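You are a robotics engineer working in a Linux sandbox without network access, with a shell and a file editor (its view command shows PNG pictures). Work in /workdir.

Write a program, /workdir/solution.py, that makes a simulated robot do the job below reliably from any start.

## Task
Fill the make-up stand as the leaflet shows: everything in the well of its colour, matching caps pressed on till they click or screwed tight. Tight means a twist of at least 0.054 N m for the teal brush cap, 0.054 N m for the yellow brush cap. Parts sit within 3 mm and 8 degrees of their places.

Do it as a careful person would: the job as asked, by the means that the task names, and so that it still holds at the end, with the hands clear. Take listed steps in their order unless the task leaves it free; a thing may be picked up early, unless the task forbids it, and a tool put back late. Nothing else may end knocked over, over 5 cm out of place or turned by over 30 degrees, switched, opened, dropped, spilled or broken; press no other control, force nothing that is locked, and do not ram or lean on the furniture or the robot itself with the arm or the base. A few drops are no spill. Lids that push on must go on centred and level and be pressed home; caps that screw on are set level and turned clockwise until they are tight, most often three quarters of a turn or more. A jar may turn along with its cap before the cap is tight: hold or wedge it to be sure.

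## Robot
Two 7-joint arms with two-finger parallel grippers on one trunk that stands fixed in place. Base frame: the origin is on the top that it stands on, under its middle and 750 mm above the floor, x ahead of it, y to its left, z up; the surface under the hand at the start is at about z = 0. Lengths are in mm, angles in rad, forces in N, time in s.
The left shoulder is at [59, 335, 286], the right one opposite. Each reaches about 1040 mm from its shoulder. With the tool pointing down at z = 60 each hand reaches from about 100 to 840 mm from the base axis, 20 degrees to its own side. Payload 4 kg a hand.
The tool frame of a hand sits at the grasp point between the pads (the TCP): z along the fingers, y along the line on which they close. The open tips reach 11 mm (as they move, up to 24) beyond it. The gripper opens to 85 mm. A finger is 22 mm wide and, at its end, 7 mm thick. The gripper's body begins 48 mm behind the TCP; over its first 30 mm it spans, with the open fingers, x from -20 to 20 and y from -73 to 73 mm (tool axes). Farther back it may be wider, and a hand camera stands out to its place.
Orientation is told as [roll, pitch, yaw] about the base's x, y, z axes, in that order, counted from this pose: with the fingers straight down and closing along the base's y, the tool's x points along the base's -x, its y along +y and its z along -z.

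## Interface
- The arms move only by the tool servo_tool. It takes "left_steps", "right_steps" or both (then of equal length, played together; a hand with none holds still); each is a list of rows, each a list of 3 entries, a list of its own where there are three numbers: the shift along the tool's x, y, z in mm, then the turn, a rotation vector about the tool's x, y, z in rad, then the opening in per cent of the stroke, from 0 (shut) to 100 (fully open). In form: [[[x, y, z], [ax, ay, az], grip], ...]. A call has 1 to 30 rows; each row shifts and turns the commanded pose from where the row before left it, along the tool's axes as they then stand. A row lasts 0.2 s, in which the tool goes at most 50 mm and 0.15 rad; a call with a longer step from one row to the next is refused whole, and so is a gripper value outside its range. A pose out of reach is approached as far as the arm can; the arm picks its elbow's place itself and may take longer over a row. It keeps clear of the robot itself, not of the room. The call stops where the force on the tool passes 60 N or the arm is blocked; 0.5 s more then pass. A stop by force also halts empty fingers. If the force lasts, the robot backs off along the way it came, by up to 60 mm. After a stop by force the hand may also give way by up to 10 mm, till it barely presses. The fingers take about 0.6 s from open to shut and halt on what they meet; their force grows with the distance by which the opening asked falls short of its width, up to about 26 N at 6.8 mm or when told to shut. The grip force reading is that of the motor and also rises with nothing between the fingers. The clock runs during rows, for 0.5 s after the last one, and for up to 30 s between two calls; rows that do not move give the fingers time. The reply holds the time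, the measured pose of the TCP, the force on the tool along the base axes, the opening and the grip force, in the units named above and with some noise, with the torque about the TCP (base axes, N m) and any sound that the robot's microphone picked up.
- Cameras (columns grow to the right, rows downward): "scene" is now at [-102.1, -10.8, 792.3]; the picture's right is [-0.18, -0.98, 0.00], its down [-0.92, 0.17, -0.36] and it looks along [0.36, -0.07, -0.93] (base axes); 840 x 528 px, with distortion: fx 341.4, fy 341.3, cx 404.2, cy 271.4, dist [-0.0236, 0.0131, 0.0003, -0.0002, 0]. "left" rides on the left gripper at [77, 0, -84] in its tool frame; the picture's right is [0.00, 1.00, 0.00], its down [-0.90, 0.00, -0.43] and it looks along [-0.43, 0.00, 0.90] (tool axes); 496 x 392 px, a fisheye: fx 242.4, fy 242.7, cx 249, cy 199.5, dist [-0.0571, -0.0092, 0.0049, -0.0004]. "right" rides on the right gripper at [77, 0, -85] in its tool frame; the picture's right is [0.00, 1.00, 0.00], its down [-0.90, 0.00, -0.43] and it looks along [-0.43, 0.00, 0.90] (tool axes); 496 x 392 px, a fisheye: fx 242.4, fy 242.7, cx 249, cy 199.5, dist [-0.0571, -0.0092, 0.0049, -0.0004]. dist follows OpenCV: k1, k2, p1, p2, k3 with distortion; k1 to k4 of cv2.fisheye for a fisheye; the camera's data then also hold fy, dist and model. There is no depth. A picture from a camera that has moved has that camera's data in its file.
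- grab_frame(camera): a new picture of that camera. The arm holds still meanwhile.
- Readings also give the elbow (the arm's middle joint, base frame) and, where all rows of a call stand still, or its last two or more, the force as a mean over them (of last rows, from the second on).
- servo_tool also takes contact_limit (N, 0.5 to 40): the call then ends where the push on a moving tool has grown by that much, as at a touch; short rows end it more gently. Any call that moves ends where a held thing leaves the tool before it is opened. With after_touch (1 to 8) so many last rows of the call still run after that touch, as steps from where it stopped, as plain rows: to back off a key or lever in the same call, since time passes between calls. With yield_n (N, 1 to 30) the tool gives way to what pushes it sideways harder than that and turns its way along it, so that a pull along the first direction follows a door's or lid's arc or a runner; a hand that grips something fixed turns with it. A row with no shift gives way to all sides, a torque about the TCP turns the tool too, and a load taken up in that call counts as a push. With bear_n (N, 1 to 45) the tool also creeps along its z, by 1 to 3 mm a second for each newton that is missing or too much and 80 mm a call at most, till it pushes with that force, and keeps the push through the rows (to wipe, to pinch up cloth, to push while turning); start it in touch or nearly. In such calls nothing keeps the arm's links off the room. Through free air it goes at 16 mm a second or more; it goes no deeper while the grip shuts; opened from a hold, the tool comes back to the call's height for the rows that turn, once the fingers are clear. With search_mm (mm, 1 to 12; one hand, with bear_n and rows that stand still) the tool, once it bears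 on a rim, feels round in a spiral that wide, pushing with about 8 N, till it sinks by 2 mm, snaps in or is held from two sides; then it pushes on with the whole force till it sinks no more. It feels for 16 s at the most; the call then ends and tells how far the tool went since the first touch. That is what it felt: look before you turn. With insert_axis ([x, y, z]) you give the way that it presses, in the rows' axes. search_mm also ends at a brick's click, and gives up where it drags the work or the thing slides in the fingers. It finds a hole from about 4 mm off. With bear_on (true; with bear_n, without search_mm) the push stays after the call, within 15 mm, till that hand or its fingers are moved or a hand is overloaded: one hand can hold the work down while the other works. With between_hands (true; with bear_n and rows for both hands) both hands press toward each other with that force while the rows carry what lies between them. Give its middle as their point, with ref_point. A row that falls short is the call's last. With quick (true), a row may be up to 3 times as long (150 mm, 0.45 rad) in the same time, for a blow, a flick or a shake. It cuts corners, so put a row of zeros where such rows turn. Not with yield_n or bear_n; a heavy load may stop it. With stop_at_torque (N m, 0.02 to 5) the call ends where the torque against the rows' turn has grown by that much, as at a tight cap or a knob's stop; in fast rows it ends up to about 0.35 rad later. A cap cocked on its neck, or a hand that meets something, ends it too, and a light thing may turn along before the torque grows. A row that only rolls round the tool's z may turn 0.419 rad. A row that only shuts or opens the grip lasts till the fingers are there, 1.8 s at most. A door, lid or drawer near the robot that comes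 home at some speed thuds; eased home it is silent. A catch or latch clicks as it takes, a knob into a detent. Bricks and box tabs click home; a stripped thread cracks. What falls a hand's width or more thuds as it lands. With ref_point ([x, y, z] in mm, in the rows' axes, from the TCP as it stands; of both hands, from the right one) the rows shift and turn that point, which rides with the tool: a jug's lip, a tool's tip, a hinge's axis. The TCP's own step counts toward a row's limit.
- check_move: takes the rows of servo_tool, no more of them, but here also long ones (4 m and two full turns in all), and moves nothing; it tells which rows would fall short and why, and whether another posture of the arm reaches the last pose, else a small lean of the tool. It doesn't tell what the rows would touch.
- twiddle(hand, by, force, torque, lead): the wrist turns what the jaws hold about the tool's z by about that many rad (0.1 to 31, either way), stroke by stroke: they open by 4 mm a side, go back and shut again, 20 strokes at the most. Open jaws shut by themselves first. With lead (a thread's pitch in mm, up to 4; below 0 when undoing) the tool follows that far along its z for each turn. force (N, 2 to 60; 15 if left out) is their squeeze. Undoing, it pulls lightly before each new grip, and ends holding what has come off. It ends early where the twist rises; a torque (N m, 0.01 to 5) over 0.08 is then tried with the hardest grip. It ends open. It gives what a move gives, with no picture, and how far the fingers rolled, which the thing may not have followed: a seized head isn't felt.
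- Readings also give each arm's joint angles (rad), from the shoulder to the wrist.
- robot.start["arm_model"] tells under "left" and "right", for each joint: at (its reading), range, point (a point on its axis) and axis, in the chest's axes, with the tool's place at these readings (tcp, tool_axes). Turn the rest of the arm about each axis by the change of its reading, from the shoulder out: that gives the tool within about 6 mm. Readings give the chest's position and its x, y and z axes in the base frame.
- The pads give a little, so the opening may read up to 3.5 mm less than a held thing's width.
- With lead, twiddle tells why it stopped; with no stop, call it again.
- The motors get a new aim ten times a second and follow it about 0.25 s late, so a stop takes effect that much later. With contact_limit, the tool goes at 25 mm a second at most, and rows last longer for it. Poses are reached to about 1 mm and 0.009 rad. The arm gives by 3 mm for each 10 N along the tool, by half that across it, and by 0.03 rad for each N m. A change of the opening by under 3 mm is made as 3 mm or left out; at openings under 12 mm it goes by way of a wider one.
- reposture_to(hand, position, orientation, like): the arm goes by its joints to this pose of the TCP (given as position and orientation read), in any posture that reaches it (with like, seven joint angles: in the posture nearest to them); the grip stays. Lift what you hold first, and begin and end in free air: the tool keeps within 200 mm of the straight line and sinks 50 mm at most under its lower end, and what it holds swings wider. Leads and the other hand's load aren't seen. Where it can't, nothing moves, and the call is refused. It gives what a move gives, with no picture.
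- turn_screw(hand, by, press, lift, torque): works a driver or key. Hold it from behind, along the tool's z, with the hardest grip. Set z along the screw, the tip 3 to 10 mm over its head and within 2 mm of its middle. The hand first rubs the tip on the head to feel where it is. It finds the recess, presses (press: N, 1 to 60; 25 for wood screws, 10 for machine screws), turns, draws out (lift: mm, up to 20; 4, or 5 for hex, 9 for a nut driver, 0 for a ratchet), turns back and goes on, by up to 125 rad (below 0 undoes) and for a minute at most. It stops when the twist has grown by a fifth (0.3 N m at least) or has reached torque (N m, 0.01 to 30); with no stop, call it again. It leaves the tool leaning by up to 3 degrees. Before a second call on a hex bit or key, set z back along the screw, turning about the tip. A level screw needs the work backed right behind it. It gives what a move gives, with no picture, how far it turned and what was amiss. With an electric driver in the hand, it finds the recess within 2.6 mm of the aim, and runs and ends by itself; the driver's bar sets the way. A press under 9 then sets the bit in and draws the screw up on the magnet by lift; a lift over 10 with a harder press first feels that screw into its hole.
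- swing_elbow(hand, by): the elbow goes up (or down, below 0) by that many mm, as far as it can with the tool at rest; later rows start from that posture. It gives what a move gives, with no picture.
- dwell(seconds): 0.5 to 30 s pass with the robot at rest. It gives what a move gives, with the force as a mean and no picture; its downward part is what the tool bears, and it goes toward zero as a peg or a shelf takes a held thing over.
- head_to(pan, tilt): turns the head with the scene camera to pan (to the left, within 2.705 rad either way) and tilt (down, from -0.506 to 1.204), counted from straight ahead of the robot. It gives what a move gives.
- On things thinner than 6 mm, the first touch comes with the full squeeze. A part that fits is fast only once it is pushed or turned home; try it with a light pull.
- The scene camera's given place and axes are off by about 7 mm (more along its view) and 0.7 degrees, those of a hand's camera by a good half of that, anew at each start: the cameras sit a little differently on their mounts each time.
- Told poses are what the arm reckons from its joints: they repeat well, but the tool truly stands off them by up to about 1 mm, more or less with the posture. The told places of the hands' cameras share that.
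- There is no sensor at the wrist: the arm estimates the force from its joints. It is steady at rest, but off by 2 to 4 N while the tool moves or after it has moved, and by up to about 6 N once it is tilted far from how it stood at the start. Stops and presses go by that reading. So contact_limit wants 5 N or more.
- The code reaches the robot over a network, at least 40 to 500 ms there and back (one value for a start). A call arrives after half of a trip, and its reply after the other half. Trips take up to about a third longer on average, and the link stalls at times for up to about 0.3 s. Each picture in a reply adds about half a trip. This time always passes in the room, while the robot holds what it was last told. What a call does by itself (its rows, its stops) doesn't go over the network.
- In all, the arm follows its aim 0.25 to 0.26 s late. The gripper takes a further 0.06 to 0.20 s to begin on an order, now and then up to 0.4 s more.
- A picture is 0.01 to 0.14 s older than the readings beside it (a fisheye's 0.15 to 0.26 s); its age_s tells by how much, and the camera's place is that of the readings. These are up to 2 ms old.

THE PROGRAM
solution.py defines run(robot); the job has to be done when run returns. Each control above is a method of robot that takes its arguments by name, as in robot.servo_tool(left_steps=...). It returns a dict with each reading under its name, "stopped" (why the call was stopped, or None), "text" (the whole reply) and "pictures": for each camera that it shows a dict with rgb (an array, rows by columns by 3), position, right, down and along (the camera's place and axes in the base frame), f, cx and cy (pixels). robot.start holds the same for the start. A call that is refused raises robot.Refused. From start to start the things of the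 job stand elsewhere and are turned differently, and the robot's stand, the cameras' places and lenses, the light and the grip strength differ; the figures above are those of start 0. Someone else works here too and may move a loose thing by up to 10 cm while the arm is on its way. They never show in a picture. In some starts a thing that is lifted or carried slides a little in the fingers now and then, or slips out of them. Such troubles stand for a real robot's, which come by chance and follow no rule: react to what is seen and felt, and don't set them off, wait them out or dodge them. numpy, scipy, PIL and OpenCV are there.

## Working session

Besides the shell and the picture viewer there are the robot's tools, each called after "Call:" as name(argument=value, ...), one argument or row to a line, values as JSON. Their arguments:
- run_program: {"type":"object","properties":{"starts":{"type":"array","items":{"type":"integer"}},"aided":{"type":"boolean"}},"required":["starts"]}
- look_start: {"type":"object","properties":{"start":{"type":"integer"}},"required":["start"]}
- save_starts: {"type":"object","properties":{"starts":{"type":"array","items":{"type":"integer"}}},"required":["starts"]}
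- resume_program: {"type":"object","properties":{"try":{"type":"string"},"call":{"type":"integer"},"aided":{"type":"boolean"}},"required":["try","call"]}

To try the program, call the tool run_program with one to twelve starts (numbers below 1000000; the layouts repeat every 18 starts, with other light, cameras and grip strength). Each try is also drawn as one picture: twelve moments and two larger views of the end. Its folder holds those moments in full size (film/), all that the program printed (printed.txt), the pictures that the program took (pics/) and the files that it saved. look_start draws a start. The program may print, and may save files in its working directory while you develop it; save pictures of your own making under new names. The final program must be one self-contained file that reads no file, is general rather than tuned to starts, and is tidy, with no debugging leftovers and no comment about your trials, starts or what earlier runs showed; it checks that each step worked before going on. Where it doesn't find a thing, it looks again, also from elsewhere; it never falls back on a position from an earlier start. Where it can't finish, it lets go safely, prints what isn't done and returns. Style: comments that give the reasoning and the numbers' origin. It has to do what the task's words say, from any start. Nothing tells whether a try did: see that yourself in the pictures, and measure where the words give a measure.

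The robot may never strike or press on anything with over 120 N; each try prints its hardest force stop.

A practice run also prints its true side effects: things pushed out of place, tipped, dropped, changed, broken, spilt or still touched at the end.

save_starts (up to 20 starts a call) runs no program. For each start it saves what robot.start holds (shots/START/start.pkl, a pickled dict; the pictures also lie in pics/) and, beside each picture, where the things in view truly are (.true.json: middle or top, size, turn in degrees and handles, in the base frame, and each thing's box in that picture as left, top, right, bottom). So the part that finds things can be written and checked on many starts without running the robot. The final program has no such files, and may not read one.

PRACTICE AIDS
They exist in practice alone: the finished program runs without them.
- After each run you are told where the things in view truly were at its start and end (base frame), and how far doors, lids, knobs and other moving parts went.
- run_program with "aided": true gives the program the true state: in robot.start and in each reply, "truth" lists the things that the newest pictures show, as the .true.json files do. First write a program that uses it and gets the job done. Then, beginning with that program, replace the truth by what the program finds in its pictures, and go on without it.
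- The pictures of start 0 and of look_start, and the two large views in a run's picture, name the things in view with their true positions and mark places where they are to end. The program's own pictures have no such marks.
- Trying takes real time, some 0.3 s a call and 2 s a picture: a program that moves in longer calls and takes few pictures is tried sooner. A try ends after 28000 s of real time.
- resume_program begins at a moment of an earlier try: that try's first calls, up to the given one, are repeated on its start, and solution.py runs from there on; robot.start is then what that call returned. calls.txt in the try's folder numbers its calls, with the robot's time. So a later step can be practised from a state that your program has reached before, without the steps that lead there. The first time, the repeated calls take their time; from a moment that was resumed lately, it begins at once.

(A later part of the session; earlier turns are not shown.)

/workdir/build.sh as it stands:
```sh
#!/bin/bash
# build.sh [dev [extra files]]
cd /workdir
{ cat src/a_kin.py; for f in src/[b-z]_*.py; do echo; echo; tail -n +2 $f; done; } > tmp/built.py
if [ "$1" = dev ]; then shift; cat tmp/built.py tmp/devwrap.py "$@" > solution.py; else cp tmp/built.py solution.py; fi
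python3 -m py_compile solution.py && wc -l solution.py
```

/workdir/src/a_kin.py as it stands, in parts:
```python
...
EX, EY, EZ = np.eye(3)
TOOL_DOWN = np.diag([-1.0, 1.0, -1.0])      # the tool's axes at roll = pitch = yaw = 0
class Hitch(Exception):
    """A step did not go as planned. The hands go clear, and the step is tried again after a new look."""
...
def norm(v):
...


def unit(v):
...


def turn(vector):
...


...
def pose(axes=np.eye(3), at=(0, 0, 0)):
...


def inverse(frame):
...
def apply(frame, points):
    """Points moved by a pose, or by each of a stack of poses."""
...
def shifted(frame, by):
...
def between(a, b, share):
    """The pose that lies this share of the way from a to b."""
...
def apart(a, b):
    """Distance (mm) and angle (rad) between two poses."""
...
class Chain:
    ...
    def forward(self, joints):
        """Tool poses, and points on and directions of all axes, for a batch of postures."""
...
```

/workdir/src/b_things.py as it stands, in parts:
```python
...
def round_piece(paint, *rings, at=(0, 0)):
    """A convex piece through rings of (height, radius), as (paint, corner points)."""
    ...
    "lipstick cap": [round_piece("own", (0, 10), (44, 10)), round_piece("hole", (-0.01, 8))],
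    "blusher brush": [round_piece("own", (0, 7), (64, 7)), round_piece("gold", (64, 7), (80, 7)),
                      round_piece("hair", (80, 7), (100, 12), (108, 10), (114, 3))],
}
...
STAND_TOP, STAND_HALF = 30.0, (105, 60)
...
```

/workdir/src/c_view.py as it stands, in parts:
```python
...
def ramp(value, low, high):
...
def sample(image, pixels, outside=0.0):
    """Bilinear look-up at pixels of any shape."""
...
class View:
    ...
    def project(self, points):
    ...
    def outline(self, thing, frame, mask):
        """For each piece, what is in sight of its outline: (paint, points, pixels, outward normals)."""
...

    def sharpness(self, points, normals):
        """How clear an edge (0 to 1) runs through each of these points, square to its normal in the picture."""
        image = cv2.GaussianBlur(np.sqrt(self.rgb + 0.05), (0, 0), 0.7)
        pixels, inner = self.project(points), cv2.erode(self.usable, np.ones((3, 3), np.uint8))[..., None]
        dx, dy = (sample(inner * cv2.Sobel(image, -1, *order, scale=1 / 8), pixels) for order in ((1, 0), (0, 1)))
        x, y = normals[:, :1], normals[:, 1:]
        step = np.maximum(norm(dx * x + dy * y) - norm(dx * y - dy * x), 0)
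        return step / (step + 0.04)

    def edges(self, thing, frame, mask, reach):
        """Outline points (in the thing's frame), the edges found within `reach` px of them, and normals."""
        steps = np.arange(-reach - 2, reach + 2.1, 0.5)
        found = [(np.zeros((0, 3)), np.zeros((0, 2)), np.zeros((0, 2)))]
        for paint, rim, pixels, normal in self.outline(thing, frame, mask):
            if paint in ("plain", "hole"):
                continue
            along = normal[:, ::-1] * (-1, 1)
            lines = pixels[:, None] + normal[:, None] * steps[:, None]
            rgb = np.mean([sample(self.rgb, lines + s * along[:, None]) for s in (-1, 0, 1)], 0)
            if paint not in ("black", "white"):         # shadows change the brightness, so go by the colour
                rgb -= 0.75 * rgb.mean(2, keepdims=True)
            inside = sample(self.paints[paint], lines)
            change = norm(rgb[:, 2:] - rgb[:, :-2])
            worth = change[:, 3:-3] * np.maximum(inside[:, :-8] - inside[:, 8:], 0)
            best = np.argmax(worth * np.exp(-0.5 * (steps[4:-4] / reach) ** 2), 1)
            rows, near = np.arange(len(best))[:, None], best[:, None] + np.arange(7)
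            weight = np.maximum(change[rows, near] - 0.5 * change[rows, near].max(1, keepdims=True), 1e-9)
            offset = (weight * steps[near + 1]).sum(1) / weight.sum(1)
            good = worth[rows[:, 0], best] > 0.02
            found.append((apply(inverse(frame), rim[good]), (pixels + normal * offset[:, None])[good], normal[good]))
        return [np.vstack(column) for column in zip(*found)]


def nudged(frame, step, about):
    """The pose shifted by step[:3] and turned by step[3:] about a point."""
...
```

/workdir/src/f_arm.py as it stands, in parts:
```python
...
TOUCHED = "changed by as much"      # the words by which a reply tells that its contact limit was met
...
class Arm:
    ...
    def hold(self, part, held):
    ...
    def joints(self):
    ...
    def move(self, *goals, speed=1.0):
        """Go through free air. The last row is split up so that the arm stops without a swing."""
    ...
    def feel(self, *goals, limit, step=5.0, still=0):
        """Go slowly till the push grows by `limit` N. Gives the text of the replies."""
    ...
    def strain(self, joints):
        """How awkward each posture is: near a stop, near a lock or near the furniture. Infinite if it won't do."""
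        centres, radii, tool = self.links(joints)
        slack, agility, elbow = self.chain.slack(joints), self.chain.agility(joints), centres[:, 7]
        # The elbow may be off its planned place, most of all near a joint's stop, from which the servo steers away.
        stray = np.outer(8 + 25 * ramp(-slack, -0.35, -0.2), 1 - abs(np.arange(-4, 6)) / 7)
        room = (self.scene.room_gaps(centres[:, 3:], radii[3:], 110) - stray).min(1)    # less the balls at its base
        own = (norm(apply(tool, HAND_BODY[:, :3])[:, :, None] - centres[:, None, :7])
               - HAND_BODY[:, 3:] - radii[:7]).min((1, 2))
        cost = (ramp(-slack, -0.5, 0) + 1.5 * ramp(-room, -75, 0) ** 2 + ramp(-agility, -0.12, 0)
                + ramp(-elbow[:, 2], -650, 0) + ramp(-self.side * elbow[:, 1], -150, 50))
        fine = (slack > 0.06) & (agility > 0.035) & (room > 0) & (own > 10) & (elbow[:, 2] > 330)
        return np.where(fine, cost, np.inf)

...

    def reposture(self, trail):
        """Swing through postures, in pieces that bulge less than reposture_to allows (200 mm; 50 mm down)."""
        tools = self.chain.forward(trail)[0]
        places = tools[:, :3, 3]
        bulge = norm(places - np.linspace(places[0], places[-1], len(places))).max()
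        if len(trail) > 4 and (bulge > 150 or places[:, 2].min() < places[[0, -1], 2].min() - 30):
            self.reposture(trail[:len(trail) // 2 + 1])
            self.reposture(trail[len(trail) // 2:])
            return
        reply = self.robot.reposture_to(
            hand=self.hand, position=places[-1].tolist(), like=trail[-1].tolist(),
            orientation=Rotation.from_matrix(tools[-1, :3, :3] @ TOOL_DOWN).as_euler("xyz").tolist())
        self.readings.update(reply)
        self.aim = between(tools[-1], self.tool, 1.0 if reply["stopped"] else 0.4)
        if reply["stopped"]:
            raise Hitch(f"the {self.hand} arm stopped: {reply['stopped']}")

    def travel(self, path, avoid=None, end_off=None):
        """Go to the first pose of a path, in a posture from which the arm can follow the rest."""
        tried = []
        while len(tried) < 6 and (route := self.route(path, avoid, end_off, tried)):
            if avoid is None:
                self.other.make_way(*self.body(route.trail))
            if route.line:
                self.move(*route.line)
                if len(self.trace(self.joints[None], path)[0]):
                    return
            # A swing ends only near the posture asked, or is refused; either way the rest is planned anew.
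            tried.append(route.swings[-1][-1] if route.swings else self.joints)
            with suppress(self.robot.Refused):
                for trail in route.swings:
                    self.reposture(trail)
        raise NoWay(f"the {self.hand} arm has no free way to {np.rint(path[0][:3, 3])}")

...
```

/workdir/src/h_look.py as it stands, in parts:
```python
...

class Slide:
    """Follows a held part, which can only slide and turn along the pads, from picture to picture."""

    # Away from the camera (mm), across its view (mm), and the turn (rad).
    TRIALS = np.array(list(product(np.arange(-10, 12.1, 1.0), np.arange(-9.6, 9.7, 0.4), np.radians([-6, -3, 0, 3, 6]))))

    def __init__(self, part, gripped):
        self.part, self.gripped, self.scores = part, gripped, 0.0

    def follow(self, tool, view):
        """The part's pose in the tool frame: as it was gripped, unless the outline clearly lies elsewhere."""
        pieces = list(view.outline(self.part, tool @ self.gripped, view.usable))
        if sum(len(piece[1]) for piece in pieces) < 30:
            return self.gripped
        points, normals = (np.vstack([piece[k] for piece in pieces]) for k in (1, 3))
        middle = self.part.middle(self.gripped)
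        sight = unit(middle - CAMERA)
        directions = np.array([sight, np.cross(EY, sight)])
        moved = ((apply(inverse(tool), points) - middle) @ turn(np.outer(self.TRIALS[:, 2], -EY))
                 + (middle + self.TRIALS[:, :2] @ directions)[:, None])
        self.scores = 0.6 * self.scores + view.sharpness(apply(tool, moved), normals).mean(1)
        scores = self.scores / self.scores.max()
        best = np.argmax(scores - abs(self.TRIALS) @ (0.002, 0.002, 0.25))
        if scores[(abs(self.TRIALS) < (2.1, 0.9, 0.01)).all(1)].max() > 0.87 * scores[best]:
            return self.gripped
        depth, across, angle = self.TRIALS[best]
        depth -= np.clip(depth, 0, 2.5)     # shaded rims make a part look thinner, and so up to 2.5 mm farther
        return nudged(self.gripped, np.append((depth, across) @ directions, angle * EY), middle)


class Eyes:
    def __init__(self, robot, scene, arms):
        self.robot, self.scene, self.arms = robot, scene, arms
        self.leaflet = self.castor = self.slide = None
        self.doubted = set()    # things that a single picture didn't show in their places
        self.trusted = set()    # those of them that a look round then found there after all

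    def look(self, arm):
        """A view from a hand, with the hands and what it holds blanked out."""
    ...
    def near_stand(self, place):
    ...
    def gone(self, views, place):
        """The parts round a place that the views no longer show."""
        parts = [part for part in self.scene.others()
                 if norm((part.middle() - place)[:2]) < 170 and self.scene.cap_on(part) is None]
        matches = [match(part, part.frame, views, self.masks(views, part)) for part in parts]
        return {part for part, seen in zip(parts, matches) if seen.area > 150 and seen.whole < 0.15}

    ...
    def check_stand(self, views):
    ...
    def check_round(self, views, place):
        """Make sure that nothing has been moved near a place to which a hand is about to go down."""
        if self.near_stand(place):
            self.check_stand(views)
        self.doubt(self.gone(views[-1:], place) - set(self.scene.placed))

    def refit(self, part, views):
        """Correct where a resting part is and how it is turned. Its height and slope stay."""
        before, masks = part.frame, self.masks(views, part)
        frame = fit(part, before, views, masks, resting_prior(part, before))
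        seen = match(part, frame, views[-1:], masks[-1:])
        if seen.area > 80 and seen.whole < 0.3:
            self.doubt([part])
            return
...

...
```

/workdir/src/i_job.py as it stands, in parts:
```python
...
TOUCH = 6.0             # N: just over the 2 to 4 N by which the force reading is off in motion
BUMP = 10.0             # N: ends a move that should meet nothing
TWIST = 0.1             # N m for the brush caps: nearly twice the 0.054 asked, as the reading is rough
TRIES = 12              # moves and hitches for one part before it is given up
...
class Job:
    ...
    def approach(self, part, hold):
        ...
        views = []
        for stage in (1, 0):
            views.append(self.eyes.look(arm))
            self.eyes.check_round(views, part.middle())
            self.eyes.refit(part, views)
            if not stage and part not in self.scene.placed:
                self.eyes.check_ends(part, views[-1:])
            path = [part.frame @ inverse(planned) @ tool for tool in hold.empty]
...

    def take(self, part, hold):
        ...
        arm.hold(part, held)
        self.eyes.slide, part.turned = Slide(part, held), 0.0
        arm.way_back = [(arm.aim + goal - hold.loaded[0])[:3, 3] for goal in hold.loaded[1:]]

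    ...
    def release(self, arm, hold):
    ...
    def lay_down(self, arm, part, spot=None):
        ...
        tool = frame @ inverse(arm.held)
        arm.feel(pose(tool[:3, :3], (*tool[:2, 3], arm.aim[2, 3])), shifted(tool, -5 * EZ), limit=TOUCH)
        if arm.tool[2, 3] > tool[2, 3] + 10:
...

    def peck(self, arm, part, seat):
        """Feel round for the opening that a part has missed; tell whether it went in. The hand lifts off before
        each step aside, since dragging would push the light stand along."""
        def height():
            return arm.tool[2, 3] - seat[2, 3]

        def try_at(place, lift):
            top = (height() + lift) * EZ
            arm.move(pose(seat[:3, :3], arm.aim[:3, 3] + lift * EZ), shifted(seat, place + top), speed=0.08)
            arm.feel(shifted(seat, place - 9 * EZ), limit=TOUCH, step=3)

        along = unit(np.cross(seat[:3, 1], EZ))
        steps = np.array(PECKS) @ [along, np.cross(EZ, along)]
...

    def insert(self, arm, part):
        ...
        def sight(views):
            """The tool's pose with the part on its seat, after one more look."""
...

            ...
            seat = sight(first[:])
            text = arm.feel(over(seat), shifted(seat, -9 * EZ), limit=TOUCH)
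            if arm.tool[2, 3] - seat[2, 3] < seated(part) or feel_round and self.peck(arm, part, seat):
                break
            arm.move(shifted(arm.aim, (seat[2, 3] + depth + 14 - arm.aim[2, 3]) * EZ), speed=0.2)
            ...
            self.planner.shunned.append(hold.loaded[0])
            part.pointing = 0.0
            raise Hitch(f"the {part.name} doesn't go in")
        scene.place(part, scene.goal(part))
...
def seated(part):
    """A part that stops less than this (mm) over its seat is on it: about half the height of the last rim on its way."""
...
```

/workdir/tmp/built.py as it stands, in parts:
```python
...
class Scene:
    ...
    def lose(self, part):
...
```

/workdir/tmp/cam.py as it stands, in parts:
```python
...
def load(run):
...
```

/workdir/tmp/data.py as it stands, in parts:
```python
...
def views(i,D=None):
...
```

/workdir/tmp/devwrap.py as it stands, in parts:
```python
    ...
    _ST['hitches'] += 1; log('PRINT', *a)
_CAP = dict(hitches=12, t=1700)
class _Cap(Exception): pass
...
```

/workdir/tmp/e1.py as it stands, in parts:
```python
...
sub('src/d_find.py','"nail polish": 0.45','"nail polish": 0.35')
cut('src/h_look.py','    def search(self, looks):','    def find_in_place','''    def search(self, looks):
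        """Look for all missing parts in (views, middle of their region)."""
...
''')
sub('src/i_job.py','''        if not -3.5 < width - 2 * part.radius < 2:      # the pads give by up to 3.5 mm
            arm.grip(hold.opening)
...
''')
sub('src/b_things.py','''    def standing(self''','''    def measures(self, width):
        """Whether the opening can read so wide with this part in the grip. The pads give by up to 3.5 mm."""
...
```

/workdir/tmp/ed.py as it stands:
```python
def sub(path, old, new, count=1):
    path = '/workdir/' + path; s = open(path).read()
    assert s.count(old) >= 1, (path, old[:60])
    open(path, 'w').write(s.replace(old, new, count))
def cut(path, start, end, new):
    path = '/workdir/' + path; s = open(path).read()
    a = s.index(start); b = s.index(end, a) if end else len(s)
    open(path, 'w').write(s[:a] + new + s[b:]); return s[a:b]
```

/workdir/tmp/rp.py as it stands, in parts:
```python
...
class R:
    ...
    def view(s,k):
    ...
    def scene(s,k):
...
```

View /workdir/tmp/o.png

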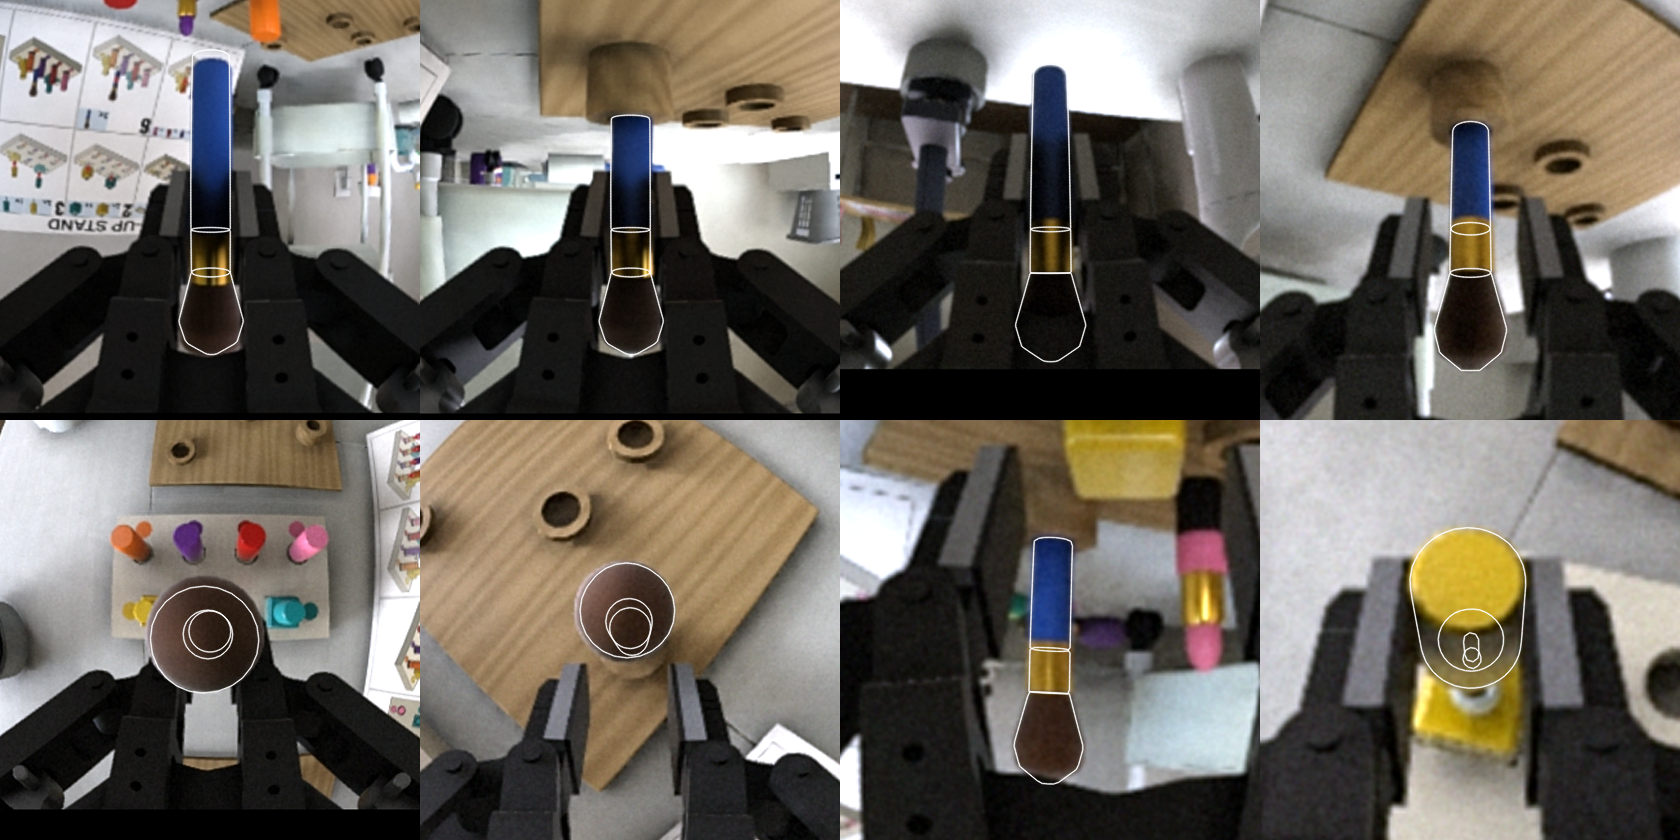

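```bash
cd /workdir/tmp && cat > e2.py <<'EOF'
from ed import *
sub('src/b_things.py','''round_piece("own", (0, 7), (64, 7)), round_piece("gold", (64, 7), (80, 7)),
                      round_piece("hair", (80, 7), (100, 12), (108, 10), (114, 3))''','''round_piece("own", (0, 7), (62, 7)), round_piece("gold", (62, 7), (80, 7)),
                      round_piece("hair", (80, 7), (101, 12.7), (109, 10), (114, 3))''')
cut('src/c_view.py','    def sharpness(self','    def edges(self','''    def sharpness(self, paint, pixels, normals):
        """How clear an edge (0 to 1) runs through each pixel, square to its normal, with this paint on its inside."""
        image = cv2.GaussianBlur(np.sqrt(self.rgb + 0.05), (0, 0), 0.7)
        inner = cv2.erode(self.usable, np.ones((3, 3), np.uint8))[..., None]
        dx, dy = (sample(inner * cv2.Sobel(image, -1, *order, scale=1 / 8), pixels) for order in ((1, 0), (0, 1)))
        x, y = normals[:, :1], normals[:, 1:]
        step = np.maximum(norm(dx * x + dy * y) - norm(dx * y - dy * x), 0)
        inside, outside = (sample(self.paints[paint], pixels + side * normals) for side in (-2.5, 2.5))
        return step / (step + 0.04) * (1 + inside - outside) / 2

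''')
cut('src/h_look.py','class Slide:','class Eyes:','''class Slide:
    """Follows a held part. It can only slide along the pads, the way its weight has pulled, and turn between them.

    That is what lets a single picture tell its pose, for all that it shows depth poorly.
    """

    def __init__(self, part, gripped, tool):
        self.part, self.gripped, self.downs = part, gripped, [-tool[2, :3]]
        self.far = False        # whether it has gone too far for its pose to be known well

    def follow(self, tool, view):
        """The part's pose in the tool frame: as it was gripped, unless the outline clearly lies elsewhere."""
        self.downs.append(-tool[2, :3])
        pieces = list(view.outline(self.part, tool @ self.gripped, view.usable))
        if sum(len(piece[1]) for piece in pieces) < 30:
            return self.gripped
        ways = [np.arctan2(x, z) for x, _, z in self.downs]
        ways = np.linspace(min(ways) - 0.14, max(ways) + 0.14, 3 + int(np.ptp(ways) / 0.2))
        angles = np.radians((-16, -8, -4, 0, 4, 8, 16))
        way, length, angle = np.array(list(product(ways, np.arange(-1.5, 30, 0.5), angles))).T
        shifts = length[:, None] * np.column_stack([np.sin(way), 0 * way, np.cos(way)])
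        middle, scores = self.part.middle(self.gripped), 0.0
        for paint, points, _, normals in pieces:
            moved = (apply(inverse(tool), points) - middle) @ turn(np.outer(angle, -EY)) + (middle + shifts)[:, None]
            # The light background bleeds half a pixel into the outline.
            scores += view.sharpness(paint, view.project(apply(tool, moved)) - 0.5 * normals, normals).sum(1)
        scores = scores * (1 - 0.006 * length - 0.6 * abs(angle))       # small slides are likelier
        best = np.argmax(scores)
        firm = scores[(length < 1.6) & (angle == 0)].max() >= 0.8 * scores[best]
        self.far = not firm and (length[best] > 12 or abs(angle[best]) > 0.1)
        return self.gripped if firm else nudged(self.gripped, np.append(shifts[best], angle[best] * EY), middle)


''')
sub('src/i_job.py','Slide(part, held), 0.0','Slide(part, held, arm.tool), 0.0')
sub('src/h_look.py','''        if self.near_stand(place):
            self.check_stand(views)
        self.doubt''','''        sight = unit(views[-1].frame[:3, 3] - self.scene.stand.frame[:3, 3] - STAND_TOP * EZ)
        if self.near_stand(place) and sight[2] > 0.42:      # from lower down, glare hides the dots
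            self.check_stand(views)
        self.doubt''')
sub('src/h_look.py','seen.area > 80 and','seen.area > 150 and')
cut('src/i_job.py','''        arm.feel(pose(tool[:3, :3], (*tool[:2, 3], arm.aim[2, 3])), shifted(tool, -5''','    def peck','''        leeway = 30 if self.eyes.slide.far else 10
        arm.feel(pose(tool[:3, :3], (*tool[:2, 3], arm.aim[2, 3])), shifted(tool, -leeway * EZ), limit=TOUCH)
        if arm.tool[2, 3] > tool[2, 3] + leeway:
            self.planner.shunned.append(hold.loaded[0])
            raise Hitch(f"the {part.name} met something before the table")
        part.frame = frame
        if self.eyes.slide.far:
            self.scene.lose(part)
        self.release(arm, hold)

''')
sub('src/i_job.py','''        def height():
            return arm.tool[2, 3] - seat[2, 3]

        def try_at(place, lift):
            top = (height() + lift) * EZ
            arm.move(pose(seat[:3, :3], arm.aim[:3, 3] + lift * EZ), shifted(seat, place + top), speed=0.08)
            arm.feel(shifted(seat, place - 9 * EZ), limit=TOUCH, step=3)
''','''        def height():
            return arm.tool[2, 3] - seat[2, 3]

        def try_at(place, lift):
            top = (height() + lift) * EZ
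            arm.move(pose(seat[:3, :3], arm.aim[:3, 3] + lift * EZ), shifted(seat, place + top), speed=0.08)
            if TOUCHED not in arm.feel(shifted(seat, place - 9 * EZ), limit=TOUCH, step=3):
                raise Hitch(f"the {part.name} has met nothing")
''')
sub('src/i_job.py','''            views.append(self.eyes.look(arm))
            self.eyes.check_stand(views)
            if host is not None:''','''            views.append(self.eyes.look(arm))
            if self.eyes.slide.far:
                raise Hitch(f"the {part.name} has slid far in the grip")
            self.eyes.check_stand(views)
            if host is not None:''')
sub('src/i_job.py','''            if arm.tool[2, 3] - seat[2, 3] < seated(part) or feel_round and self.peck(arm, part, seat):
                break''','''            if TOUCHED in text and (arm.tool[2, 3] - seat[2, 3] < seated(part)
                                    or feel_round and self.peck(arm, part, seat)):
                break''')
sub('src/i_job.py','''            part.pointing = 0.0
            raise Hitch''','''            self.eyes.doubted.add(scene.stand)
            part.pointing = 0.0
            raise Hitch''')
cut('src/f_arm.py','    def reposture(self','    def travel','''    def reposture(self, trail):
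        """Swing through postures, in pieces that stray less from the straight way than reposture_to allows:
        200 mm, 50 mm downward, and little in the tilt of a load."""
        tools = self.chain.forward(trail)[0]
        places = tools[:, :3, 3]
        bulge, tilt = np.max([apart(tool, between(tools[0], tools[-1], share))
                              for tool, share in zip(tools, np.linspace(0, 1, len(tools)))], 0)
        dip = places[[0, -1], 2].min() - places[:, 2].min()
        if len(trail) < 7 or bulge < 150 and dip < 30 and (self.held is None or tilt < 0.2):
            try:
                reply = self.robot.reposture_to(
                    hand=self.hand, position=places[-1].tolist(), like=trail[-1].tolist(),
                    orientation=Rotation.from_matrix(tools[-1, :3, :3] @ TOOL_DOWN).as_euler("xyz").tolist())
            except self.robot.Refused:
                if len(trail) < 7:
                    raise
            else:
                self.readings.update(reply)
                self.aim = between(tools[-1], self.tool, 1.0 if reply["stopped"] else 0.4)
                if reply["stopped"]:
                    raise Hitch(f"the {self.hand} arm stopped: {reply['stopped']}")
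                return
        # Split near the middle, but not with the upper arm upright, where the pose leaves the shoulder undetermined.
        split = 1 + np.argmin((abs(np.linspace(-1, 1, len(trail))) + 0.6 * ramp(-abs(trail[:, 1]), -0.25, -0.1))[1:-1])
        self.reposture(trail[:split + 1])
        self.reposture(trail[split:])

''')
sub('src/f_arm.py','''+ ramp(-self.side * elbow[:, 1], -150, 50))''','''+ ramp(-self.side * elbow[:, 1], -150, 50)
                + 0.5 * ramp(abs(joints[:, 0]), 1.5, 3))''')
sub('tmp/devwrap.py',"_CAP = dict(hitches=12, t=1700)","_CAP = dict(hitches=20, t=2100)")
EOF
python3 e2.py; cd ..; grep -h "insert.feel\|peck.try_at.feel" runs/017_start[18]/log.txt | grep -vc TOUCH;  grep -h "insert.feel" runs/017_start8/log.txt | cut -c1-140; ./build.sh dev
```

```text
0
  143.1 #55 l deliver.insert.feel 9 [343.7  54.3  62.7] F [-3.3  0.9  2.4] w 27.9 stopped in row 9 (left hand): TOUCH
  181.7 #71 l deliver.insert.feel 9 [225.5  54.5  58. ] F [-3.3  3.2  2.7] w 27.9 stopped in row 9 (left hand): TOUCH
  319.5 #120 r deliver.insert.feel 12 [336.1  36.   88.8] F [-0.2 -0.2  0.3] w 19.9 stopped in row 11 (right hand): TOUCH
  324.8 #123 r deliver.insert.feel 12 [336.2  35.4  88.6] F [ 0.8 -0.3  1.7] w 19.9 stopped in row 11 (right hand): TOUCH
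  576.5 #189 r deliver.insert.feel 12 [230.2  35.9  85.9] F [-0.5  0.4  0.1] w 19.9 stopped in row 12 (right hand): TOUCH
  729.1 #218 l deliver.insert.feel 9 [357.7 110.7  60.1] F [-0.5  1.3  3.4] w 18.8 stopped in row 9 (left hand): TOUCH
  759.0 #233 l deliver.insert.feel 9 [306.5 109.9  70.6] F [-4.7  0.8  1.8] w 18.8 stopped in row 6 (left hand): TOUCH
  763.6 #236 l deliver.insert.feel 9 [305.4 110.4  56.8] F [-1.9  0.9  2.2] w 18.8 stopped in row 9 (left hand): TOUCH
  794.3 #251 l deliver.insert.feel 9 [258.4 110.1  58.7] F [-0.6 -0.6  1. ] w 18.8 stopped in row 9 (left hand): TOUCH
  834.8 #268 l deliver.insert.feel 9 [208.2 107.7  59.1] F [-1.2  1.9  3.1] w 18.8 stopped in row 9 (left hand): TOUCH
  870.5 #285 r deliver.insert.feel 13 [356.4 112.4  98.9] F [-0.2  0.2  0. ] w 19.9 stopped in row 10 (right hand): TOUCH
  876.2 #288 r deliver.insert.feel 13 [356.7 112.   81.5] F [-0.4  1.   0.3] w 19.9 stopped in row 13 (right hand): TOUCH
  909.7 #305 r deliver.insert.feel 13 [304.8 110.6  77.6] F [ 0.1 -0.2  0.7] w 19.9 stopped in row 13 (right hand): TOUCH
  946.6 #323 r deliver.insert.feel 13 [262.5 111.8  79.7] F [-1.1 -0.7 -1.7] w 19.9 heard: snap stopped in row 13 (right hand): TOUCH
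 1007.4 #352 r deliver.insert.feel 13 [205.1 109.1  78.8] F [0.3 0.1 0.4] w 19.6 stopped in row 13 (right hand): TOUCH
 1052.6 #373 l deliver.insert.feel 9 [282.8  33.   86.4] F [-1.3 -0.1  1.4] w 14.8 stopped in row 5 (left hand): TOUCH
 1056.4 #376 l deliver.insert.feel 10 [282.5  34.8  84.6] F [-2.6  2.9  0.3] w 14.8 stopped in row 6 (left hand): TOUCH
2339 solution.py
```

```bash
cd /workdir/tmp && cat > e3.py <<'EOF'
from ed import *
sub('src/i_job.py','''            if TOUCHED not in arm.feel(shifted(seat, place - 9 * EZ), limit=TOUCH, step=3):
''','''            if TOUCHED not in arm.feel(shifted(seat, place - OVERRUN * EZ), limit=TOUCH, step=3):
''')
sub('src/i_job.py','shifted(seat, -9 * EZ), limit=TOUCH)','shifted(seat, -OVERRUN * EZ), limit=TOUCH)')
sub('src/i_job.py','''TWIST = 0.1 ''','''OVERRUN = 14.0          # mm by which a move aims past a seat: the arm lags by 6 mm and gives by 2
TWIST = 0.1 ''')
EOF
python3 e3.py; cd ..; ./build.sh dev
```

```text
2340 solution.py
```

Call:
run_program(
  starts=[7,9,5,15,6,4],
  aided=true,
)

```text
start 7: the program ran to its end; ended at 1372 s after 518 calls; force stops 0; side effects: none; picture: runs/020_start7/film.png
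truly, at the start (base frame, mm): make-up stand middle [288.0, 6.0, 15.0], turned -87.0 degrees; pink lipstick middle [357.0, 256.0, 44.0], turned 45.0 degrees; red lipstick middle [164.0, 324.0, 9.0], turned -90.0 degrees; purple lipstick middle [370.0, 332.0, 44.0], turned 88.0 degrees; orange lipstick middle [265.0, 252.0, 44.0], turned 126.0 degrees; teal nail polish middle [204.0, 234.0, 33.0], turned 77.0 degrees; yellow nail polish middle [332.0, 199.0, 33.0], turned -107.0 degrees; blue blusher brush middle [385.0, 210.0, 65.0], turned 90.0 degrees; pink lipstick cap middle [329.0, -356.0, 30.0], turned 107.0 degrees; red lipstick cap middle [409.0, -322.0, 30.0], turned 86.0 degrees; purple lipstick cap middle [328.0, -136.0, 10.0], turned -4.0 degrees; orange lipstick cap middle [366.0, -318.0, 30.0], turned 103.0 degrees; teal brush cap middle [234.0, -237.0, 18.0], turned 138.0 degrees; yellow brush cap middle [221.0, -170.0, 18.0], turned 59.0 degrees; make-up stand parts board middle [310.0, 240.0, 16.0], turned -90.0 degrees; cream trolley middle [488.0, 525.0, 382.0], turned -90.0 degrees
truly, at the end (base frame, mm): make-up stand middle [288.0, 6.0, 15.0], turned -87.0 degrees; pink lipstick middle [262.0, 81.0, 50.0], turned 67.0 degrees; red lipstick middle [106.0, 459.0, 10.0], turned -81.0 degrees; purple lipstick middle [267.0, -19.0, 50.0], turned 89.0 degrees; orange lipstick middle [270.0, -70.0, 50.0], turned 151.0 degrees; teal nail polish middle [319.0, 64.0, 39.0], turned 92.0 degrees; yellow nail polish middle [324.0, -48.0, 39.0], turned -88.0 degrees; blue blusher brush middle [329.0, 8.0, 71.0], turned -168.0 degrees; pink lipstick cap middle [262.0, 81.0, 72.0], turned 120.0 degrees; red lipstick cap middle [409.0, -322.0, 30.0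], turned 86.0 degrees; purple lipstick cap middle [267.0, -19.0, 72.0], turned 166.0 degrees; orange lipstick cap middle [270.0, -70.0, 72.0], turned 134.0 degrees; teal brush cap middle [319.0, 64.0, 60.0], turned -179.0 degrees; yellow brush cap middle [324.0, -48.0, 60.0], turned 124.0 degrees; trolley castor middle [307.0, 433.0, 28.0], turned to 0.0 degrees (shut 0.0, open 360.0); trolley wheel middle [302.0, 433.0, 15.0], turned to 0.0 degrees (shut 0.0, open 360.0)
truly, parts that move: trolley castor turns from 0 (shut) to 360 (open) degrees: 0 at the start, 0 to 0 on the way, 0 at the end; top white drawer unit drawer slides from 0 (shut) to 475 (open) mm: 0 at the start, 0 to 0 on the way, 0 at the end; trolley wheel turns from 0 (shut) to 360 (open) degrees: 0 at the start, 0 to 0 on the way, 0 at the end
done 11 hitches 13

start 9: the program ran to its end; ended at 1800 s after 516 calls; force stops 0; side effects: none; picture: runs/020_start9/film.png
truly, at the start (base frame, mm): make-up stand middle [267.0, 1.0, 15.0], turned -74.0 degrees; pink lipstick middle [378.0, 162.0, 44.0], turned 96.0 degrees; red lipstick middle [271.0, 198.0, 44.0], turned -61.0 degrees; purple lipstick middle [386.0, 258.0, 44.0], turned 104.0 degrees; orange lipstick middle [315.0, 162.0, 44.0], turned 134.0 degrees; teal nail polish middle [379.0, 315.0, 33.0], turned 47.0 degrees; yellow nail polish middle [203.0, 238.0, 33.0], turned 121.0 degrees; blue blusher brush middle [385.0, 210.0, 65.0], turned 90.0 degrees; pink lipstick cap middle [343.0, -163.0, 30.0], turned -155.0 degrees; red lipstick cap middle [303.0, -258.0, 30.0], turned -42.0 degrees; purple lipstick cap middle [261.0, -346.0, 30.0], turned -170.0 degrees; orange lipstick cap middle [172.0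, -199.0, 10.0], turned -87.0 degrees; teal brush cap middle [172.0, -269.0, 10.0], turned 179.0 degrees; yellow brush cap middle [392.0, -243.0, 18.0], turned -127.0 degrees; make-up stand leaflet middle [547.0, -64.0, 133.0], turned -96.0 degrees; make-up stand parts board middle [310.0, 240.0, 16.0], turned -90.0 degrees
truly, at the end (base frame, mm): make-up stand middle [267.0, 1.0, 15.0], turned -74.0 degrees; pink lipstick middle [224.0, 67.0, 50.0], turned 111.0 degrees; red lipstick middle [239.0, 19.0, 50.0], turned -52.0 degrees; purple lipstick middle [252.0, -28.0, 50.0], turned 48.0 degrees; orange lipstick middle [265.0, -76.0, 50.0], turned 139.0 degrees; teal nail polish middle [284.0, 64.0, 39.0], turned 105.0 degrees; yellow nail polish middle [314.0, -43.0, 39.0], turned 104.0 degrees; blue blusher brush middle [390.0, 63.0, 10.0], turned 179.0 degrees; pink lipstick cap middle [224.0, 67.0, 72.0], turned -161.0 degrees; red lipstick cap middle [239.0, 19.0, 72.0], turned -43.0 degrees; purple lipstick cap middle [252.0, -28.0, 72.0], turned -167.0 degrees; orange lipstick cap middle [265.0, -76.0, 72.0], turned 177.0 degrees; teal brush cap middle [284.0, 64.0, 60.0], turned -6.0 degrees; yellow brush cap middle [314.0, -43.0, 60.0], turned -168.0 degrees; make-up stand fittings board middle [310.0, -260.0, 17.0], turned -90.0 degrees; top white drawer unit drawer middle [169.0, -170.0, -111.0], slid to 0.0 (shut 0.0, open 475.0)
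truly, parts that move: trolley castor turns from 0 (shut) to 360 (open) degrees: 0 at the start, 0 to 0 on the way, 0 at the end; top white drawer unit drawer slides from 0 (shut) to 475 (open) mm: 0 at the start, 0 to 0 on the way, 0 at the end; trolley wheel turns from 0 (shut) to 360 (open) degrees: 0 at the start, 0 to 0 on the way, 0 at the end
done 12 hitches 25

start 5: the program ran to its end; ended at 472 s after 133 calls; force stops 0; side effects: none; picture: runs/020_start5/film.png
truly, at the start (base frame, mm): make-up stand middle [235.0, 63.0, 15.0], turned -92.0 degrees; pink lipstick middle [152.0, 210.0, 44.0], turned 72.0 degrees; red lipstick middle [223.0, 321.0, 44.0], turned 152.0 degrees; purple lipstick middle [212.0, 439.0, 9.0], turned -177.0 degrees; orange lipstick middle [173.0, 385.0, 44.0], turned -104.0 degrees; teal nail polish middle [303.0, 316.0, 33.0], turned 100.0 degrees; yellow nail polish middle [300.0, 429.0, 14.0], turned 73.0 degrees; blue blusher brush middle [335.0, 260.0, 65.0], turned 90.0 degrees; pink lipstick cap middle [177.0, -262.0, 30.0], turned 90.0 degrees; red lipstick cap middle [124.0, -152.0, 10.0], turned 91.0 degrees; purple lipstick cap middle [272.0, -143.0, 30.0], turned -15.0 degrees; orange lipstick cap middle [250.0, -218.0, 30.0], turned -142.0 degrees; teal brush cap middle [77.0, -204.0, 10.0], turned -96.0 degrees; yellow brush cap middle [247.0, -289.0, 18.0], turned -63.0 degrees; make-up stand leaflet middle [485.0, 53.0, 133.0], turned -90.0 degrees; make-up stand parts board middle [260.0, 290.0, 16.0], turned -90.0 degrees
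truly, at the end (base frame, mm): make-up stand middle [235.0, 63.0, 15.0], turned -92.0 degrees; pink lipstick middle [215.0, 139.0, 50.0], turned 69.0 degrees; red lipstick middle [213.0, 89.0, 50.0], turned 96.0 degrees; purple lipstick middle [212.0, 439.0, 9.0], turned -177.0 degrees; orange lipstick middle [210.0, -12.0, 50.0], turned -98.0 degrees; teal nail polish middle [271.0, 117.0, 39.0], turned 87.0 degrees; yellow nail polish middle [300.0, 429.0, 14.0], turned 73.0 degrees; blue blusher brush middle [335.0, 260.0, 65.0], turned 90.0 degrees; pink lipstick cap middle [177.0, -262.0, 30.0], turned 90.0 degrees; red lipstick cap middle [124.0, -152.0, 10.0], turned 91.0 degrees; purple lipstick cap middle [272.0, -143.0, 30.0], turned -15.0 degrees; orange lipstick cap middle [250.0, -218.0, 30.0], turned -142.0 degrees; teal brush cap middle [271.0, 117.0, 60.0], turned 30.0 degrees; yellow brush cap middle [247.0, -289.0, 18.0], turned -63.0 degrees; make-up stand fittings board middle [260.0, -210.0, 17.0], turned -90.0 degrees; make-up stand leaflet middle [485.0, 53.0, 133.0], turned -90.0 degrees
truly, parts that move: trolley castor turns from 0 (shut) to 360 (open) degrees: 0 at the start, 0 to 0 on the way, 0 at the end; trolley wheel turns from 0 (shut) to 360 (open) degrees: 0 at the start, 0 to 0 on the way, 0 at the end
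CAPPED
done 5 hitches 24

start 15: the program ran to its end; ended at 839 s after 275 calls; force stops 0; side effects: none; picture: runs/020_start15/film.png
truly, at the start (base frame, mm): make-up stand middle [218.0, -77.0, 15.0], turned 20.0 degrees; pink lipstick middle [104.0, 127.0, 9.0], turned -83.0 degrees; red lipstick middle [158.0, 267.0, 44.0], turned -111.0 degrees; purple lipstick middle [288.0, 204.0, 44.0], turned 123.0 degrees; orange lipstick middle [305.0, 243.0, 44.0], turned 125.0 degrees; teal nail polish middle [234.0, 336.0, 14.0], turned -75.0 degrees; yellow nail polish middle [414.0, 213.0, 14.0], turned -172.0 degrees; blue blusher brush middle [335.0, 160.0, 65.0], turned 90.0 degrees; pink lipstick cap middle [254.0, -311.0, 30.0], turned 101.0 degrees; red lipstick cap middle [164.0, -216.0, 30.0], turned 20.0 degrees; purple lipstick cap middle [343.0, -227.0, 30.0], turned 96.0 degrees; orange lipstick cap middle [225.0, -371.0, 30.0], turned 155.0 degrees; teal brush cap middle [196.0, -211.0, 18.0], turned -44.0 degrees; yellow brush cap middle [341.0, -382.0, 18.0], turned 90.0 degrees; make-up stand leaflet middle [503.0, -56.0, 133.0], turned -82.0 degrees; cream trolley middle [438.0, 475.0, 382.0], turned -90.0 degrees
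truly, at the end (base frame, mm): make-up stand middle [218.0, -77.0, 15.0], turned 20.0 degrees; pink lipstick middle [155.0, -124.0, 50.0], turned -94.0 degrees; red lipstick middle [201.0, -106.0, 50.0], turned -82.0 degrees; purple lipstick middle [249.0, -89.0, 50.0], turned 113.0 degrees; orange lipstick middle [296.0, -72.0, 50.0], turned 127.0 degrees; teal nail polish middle [234.0, 336.0, 14.0], turned -75.0 degrees; yellow nail polish middle [259.0, -27.0, 39.0], turned 109.0 degrees; blue blusher brush middle [204.0, -38.0, 71.0], turned 102.0 degrees; pink lipstick cap middle [155.0, -124.0, 72.0], turned 134.0 degrees; red lipstick cap middle [201.0, -106.0, 72.0], turned 26.0 degrees; purple lipstick cap middle [249.0, -89.0, 72.0], turned 95.0 degrees; orange lipstick cap middle [296.0, -72.0, 72.0], turned 155.0 degrees; teal brush cap middle [195.0, -210.0, 18.0], turned -43.0 degrees; yellow brush cap middle [259.0, -27.0, 60.0], turned -55.0 degrees; make-up stand leaflet middle [503.0, -56.0, 133.0], turned -82.0 degrees; make-up stand fittings board middle [260.0, -310.0, 17.0], turned -90.0 degrees
truly, parts that move: trolley castor turns from 0 (shut) to 360 (open) degrees: 0 at the start, 0 to 0 on the way, 0 at the end; trolley wheel turns from 0 (shut) to 360 (open) degrees: 0 at the start, 0 to 0 on the way, 0 at the end
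CAPPED
done 11 hitches 24

start 6: the program ran to its end; ended at 1210 s after 424 calls; force stops 0; side effects: none; picture: runs/020_start6/film.png
truly, at the start (base frame, mm): make-up stand middle [261.0, -14.0, 15.0], turned 13.0 degrees; pink lipstick middle [414.0, 339.0, 44.0], turned 138.0 degrees; red lipstick middle [346.0, 271.0, 44.0], turned -138.0 degrees; purple lipstick middle [343.0, 335.0, 44.0], turned 3.0 degrees; orange lipstick middle [228.0, 336.0, 44.0], turned -87.0 degrees; teal nail polish middle [267.0, 223.0, 33.0], turned 115.0 degrees; yellow nail polish middle [286.0, 384.0, 14.0], turned 172.0 degrees; blue blusher brush middle [385.0, 210.0, 65.0], turned 90.0 degrees; pink lipstick cap middle [358.0, -248.0, 30.0], turned -173.0 degrees; red lipstick cap middle [304.0, -134.0, 10.0], turned -175.0 degrees; purple lipstick cap middle [412.0, -283.0, 30.0], turned 22.0 degrees; orange lipstick cap middle [315.0, -252.0, 30.0], turned -121.0 degrees; teal brush cap middle [384.0, -387.0, 12.0], turned -3.0 degrees; yellow brush cap middle [262.0, -294.0, 18.0], turned 126.0 degrees; make-up stand leaflet middle [545.0, 10.0, 133.0], turned -91.0 degrees; make-up stand parts board middle [310.0, 240.0, 16.0], turned -90.0 degrees
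truly, at the end (base frame, mm): make-up stand middle [261.0, -14.0, 15.0], turned 13.0 degrees; pink lipstick middle [192.0, -52.0, 50.0], turned 135.0 degrees; red lipstick middle [242.0, -42.0, 50.0], turned -136.0 degrees; purple lipstick middle [290.0, -30.0, 50.0], turned 31.0 degrees; orange lipstick middle [339.0, -18.0, 50.0], turned -178.0 degrees; teal nail polish middle [199.0, 6.0, 39.0], turned 102.0 degrees; yellow nail polish middle [308.0, 31.0, 39.0], turned -167.0 degrees; blue blusher brush middle [251.0, 27.0, 71.0], turned 82.0 degrees; pink lipstick cap middle [192.0, -52.0, 72.0], turned -173.0 degrees; red lipstick cap middle [242.0, -42.0, 72.0], turned 179.0 degrees; purple lipstick cap middle [290.0, -30.0, 72.0], turned 22.0 degrees; orange lipstick cap middle [339.0, -18.0, 72.0], turned -120.0 degrees; teal brush cap middle [199.0, 6.0, 60.0], turned -116.0 degrees; yellow brush cap middle [308.0, 31.0, 60.0], turned 171.0 degrees; make-up stand leaflet middle [545.0, 10.0, 133.0], turned -91.0 degrees; slate grey hand towel middle [366.0, -623.0, 66.0], its own corners [[520.0, -579.0, 88.0], [168.0, -596.0, -15.0], [209.0, -737.0, 69.0], [539.0, -765.0, 3.0]], 26% lying open
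truly, parts that move: trolley castor turns from 0 (shut) to 360 (open) degrees: 0 at the start, 0 to 0 on the way, 0 at the end; top white drawer unit drawer slides from 0 (shut) to 475 (open) mm: 0 at the start, 0 to 0 on the way, 0 at the end; trolley wheel turns from 0 (shut) to 360 (open) degrees: 0 at the start, 0 to 0 on the way, 0 at the end
done 13 hitches 4

start 4: the program ran to its end; ended at 2001 s after 626 calls; force stops 0; side effects: none; picture: runs/020_start4/film.png
truly, at the start (base frame, mm): make-up stand middle [281.0, 5.0, 15.0], turned 150.0 degrees; pink lipstick middle [272.0, 201.0, 44.0], turned 153.0 degrees; red lipstick middle [285.0, 387.0, 9.0], turned 1.0 degrees; purple lipstick middle [395.0, 293.0, 44.0], turned -173.0 degrees; orange lipstick middle [159.0, 284.0, 9.0], turned -86.0 degrees; teal nail polish middle [350.0, 373.0, 14.0], turned -142.0 degrees; yellow nail polish middle [242.0, 246.0, 33.0], turned 85.0 degrees; blue blusher brush middle [385.0, 210.0, 65.0], turned 90.0 degrees; pink lipstick cap middle [442.0, -350.0, 10.0], turned -91.0 degrees; red lipstick cap middle [381.0, -300.0, 30.0], turned 85.0 degrees; purple lipstick cap middle [443.0, -280.0, 10.0], turned -101.0 degrees; orange lipstick cap middle [390.0, -216.0, 30.0], turned 33.0 degrees; teal brush cap middle [221.0, -332.0, 18.0], turned -114.0 degrees; yellow brush cap middle [344.0, -171.0, 18.0], turned -55.0 degrees; make-up stand leaflet middle [525.0, -6.0, 133.0], turned -91.0 degrees; make-up stand parts board middle [310.0, 240.0, 16.0], turned -90.0 degrees
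truly, at the end (base frame, mm): make-up stand middle [281.0, 5.0, 15.0], turned 150.0 degrees; pink lipstick middle [357.0, -13.0, 50.0], turned 147.0 degrees; red lipstick middle [313.0, 12.0, 50.0], turned -24.0 degrees; purple lipstick middle [270.0, 38.0, 50.0], turned -167.0 degrees; orange lipstick middle [227.0, 62.0, 50.0], turned -34.0 degrees; teal nail polish middle [312.0, -53.0, 39.0], turned -32.0 degrees; yellow nail polish middle [215.0, 4.0, 39.0], turned 59.0 degrees; blue blusher brush middle [260.0, -31.0, 71.0], turned 38.0 degrees; pink lipstick cap middle [357.0, -13.0, 72.0], turned 136.0 degrees; red lipstick cap middle [313.0, 12.0, 72.0], turned 87.0 degrees; purple lipstick cap middle [270.0, 38.0, 72.0], turned -150.0 degrees; orange lipstick cap middle [227.0, 62.0, 72.0], turned 39.0 degrees; teal brush cap middle [312.0, -53.0, 60.0], turned -158.0 degrees; yellow brush cap middle [215.0, 4.0, 60.0], turned -150.0 degrees; make-up stand leaflet middle [525.0, -6.0, 133.0], turned -91.0 degrees; make-up stand fittings board middle [310.0, -260.0, 17.0], turned -90.0 degrees
truly, parts that move: trolley castor turns from 0 (shut) to 360 (open) degrees: -0 at the start, -0 to -0 on the way, -0 at the end; trolley wheel turns from 0 (shut) to 360 (open) degrees: -0 at the start, -0 to -0 on the way, -0 at the end; top white drawer unit drawer slides from 0 (shut) to 475 (open) mm: 0 at the start, 0 to 0 on the way, 0 at the end
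done 13 hitches 8
```

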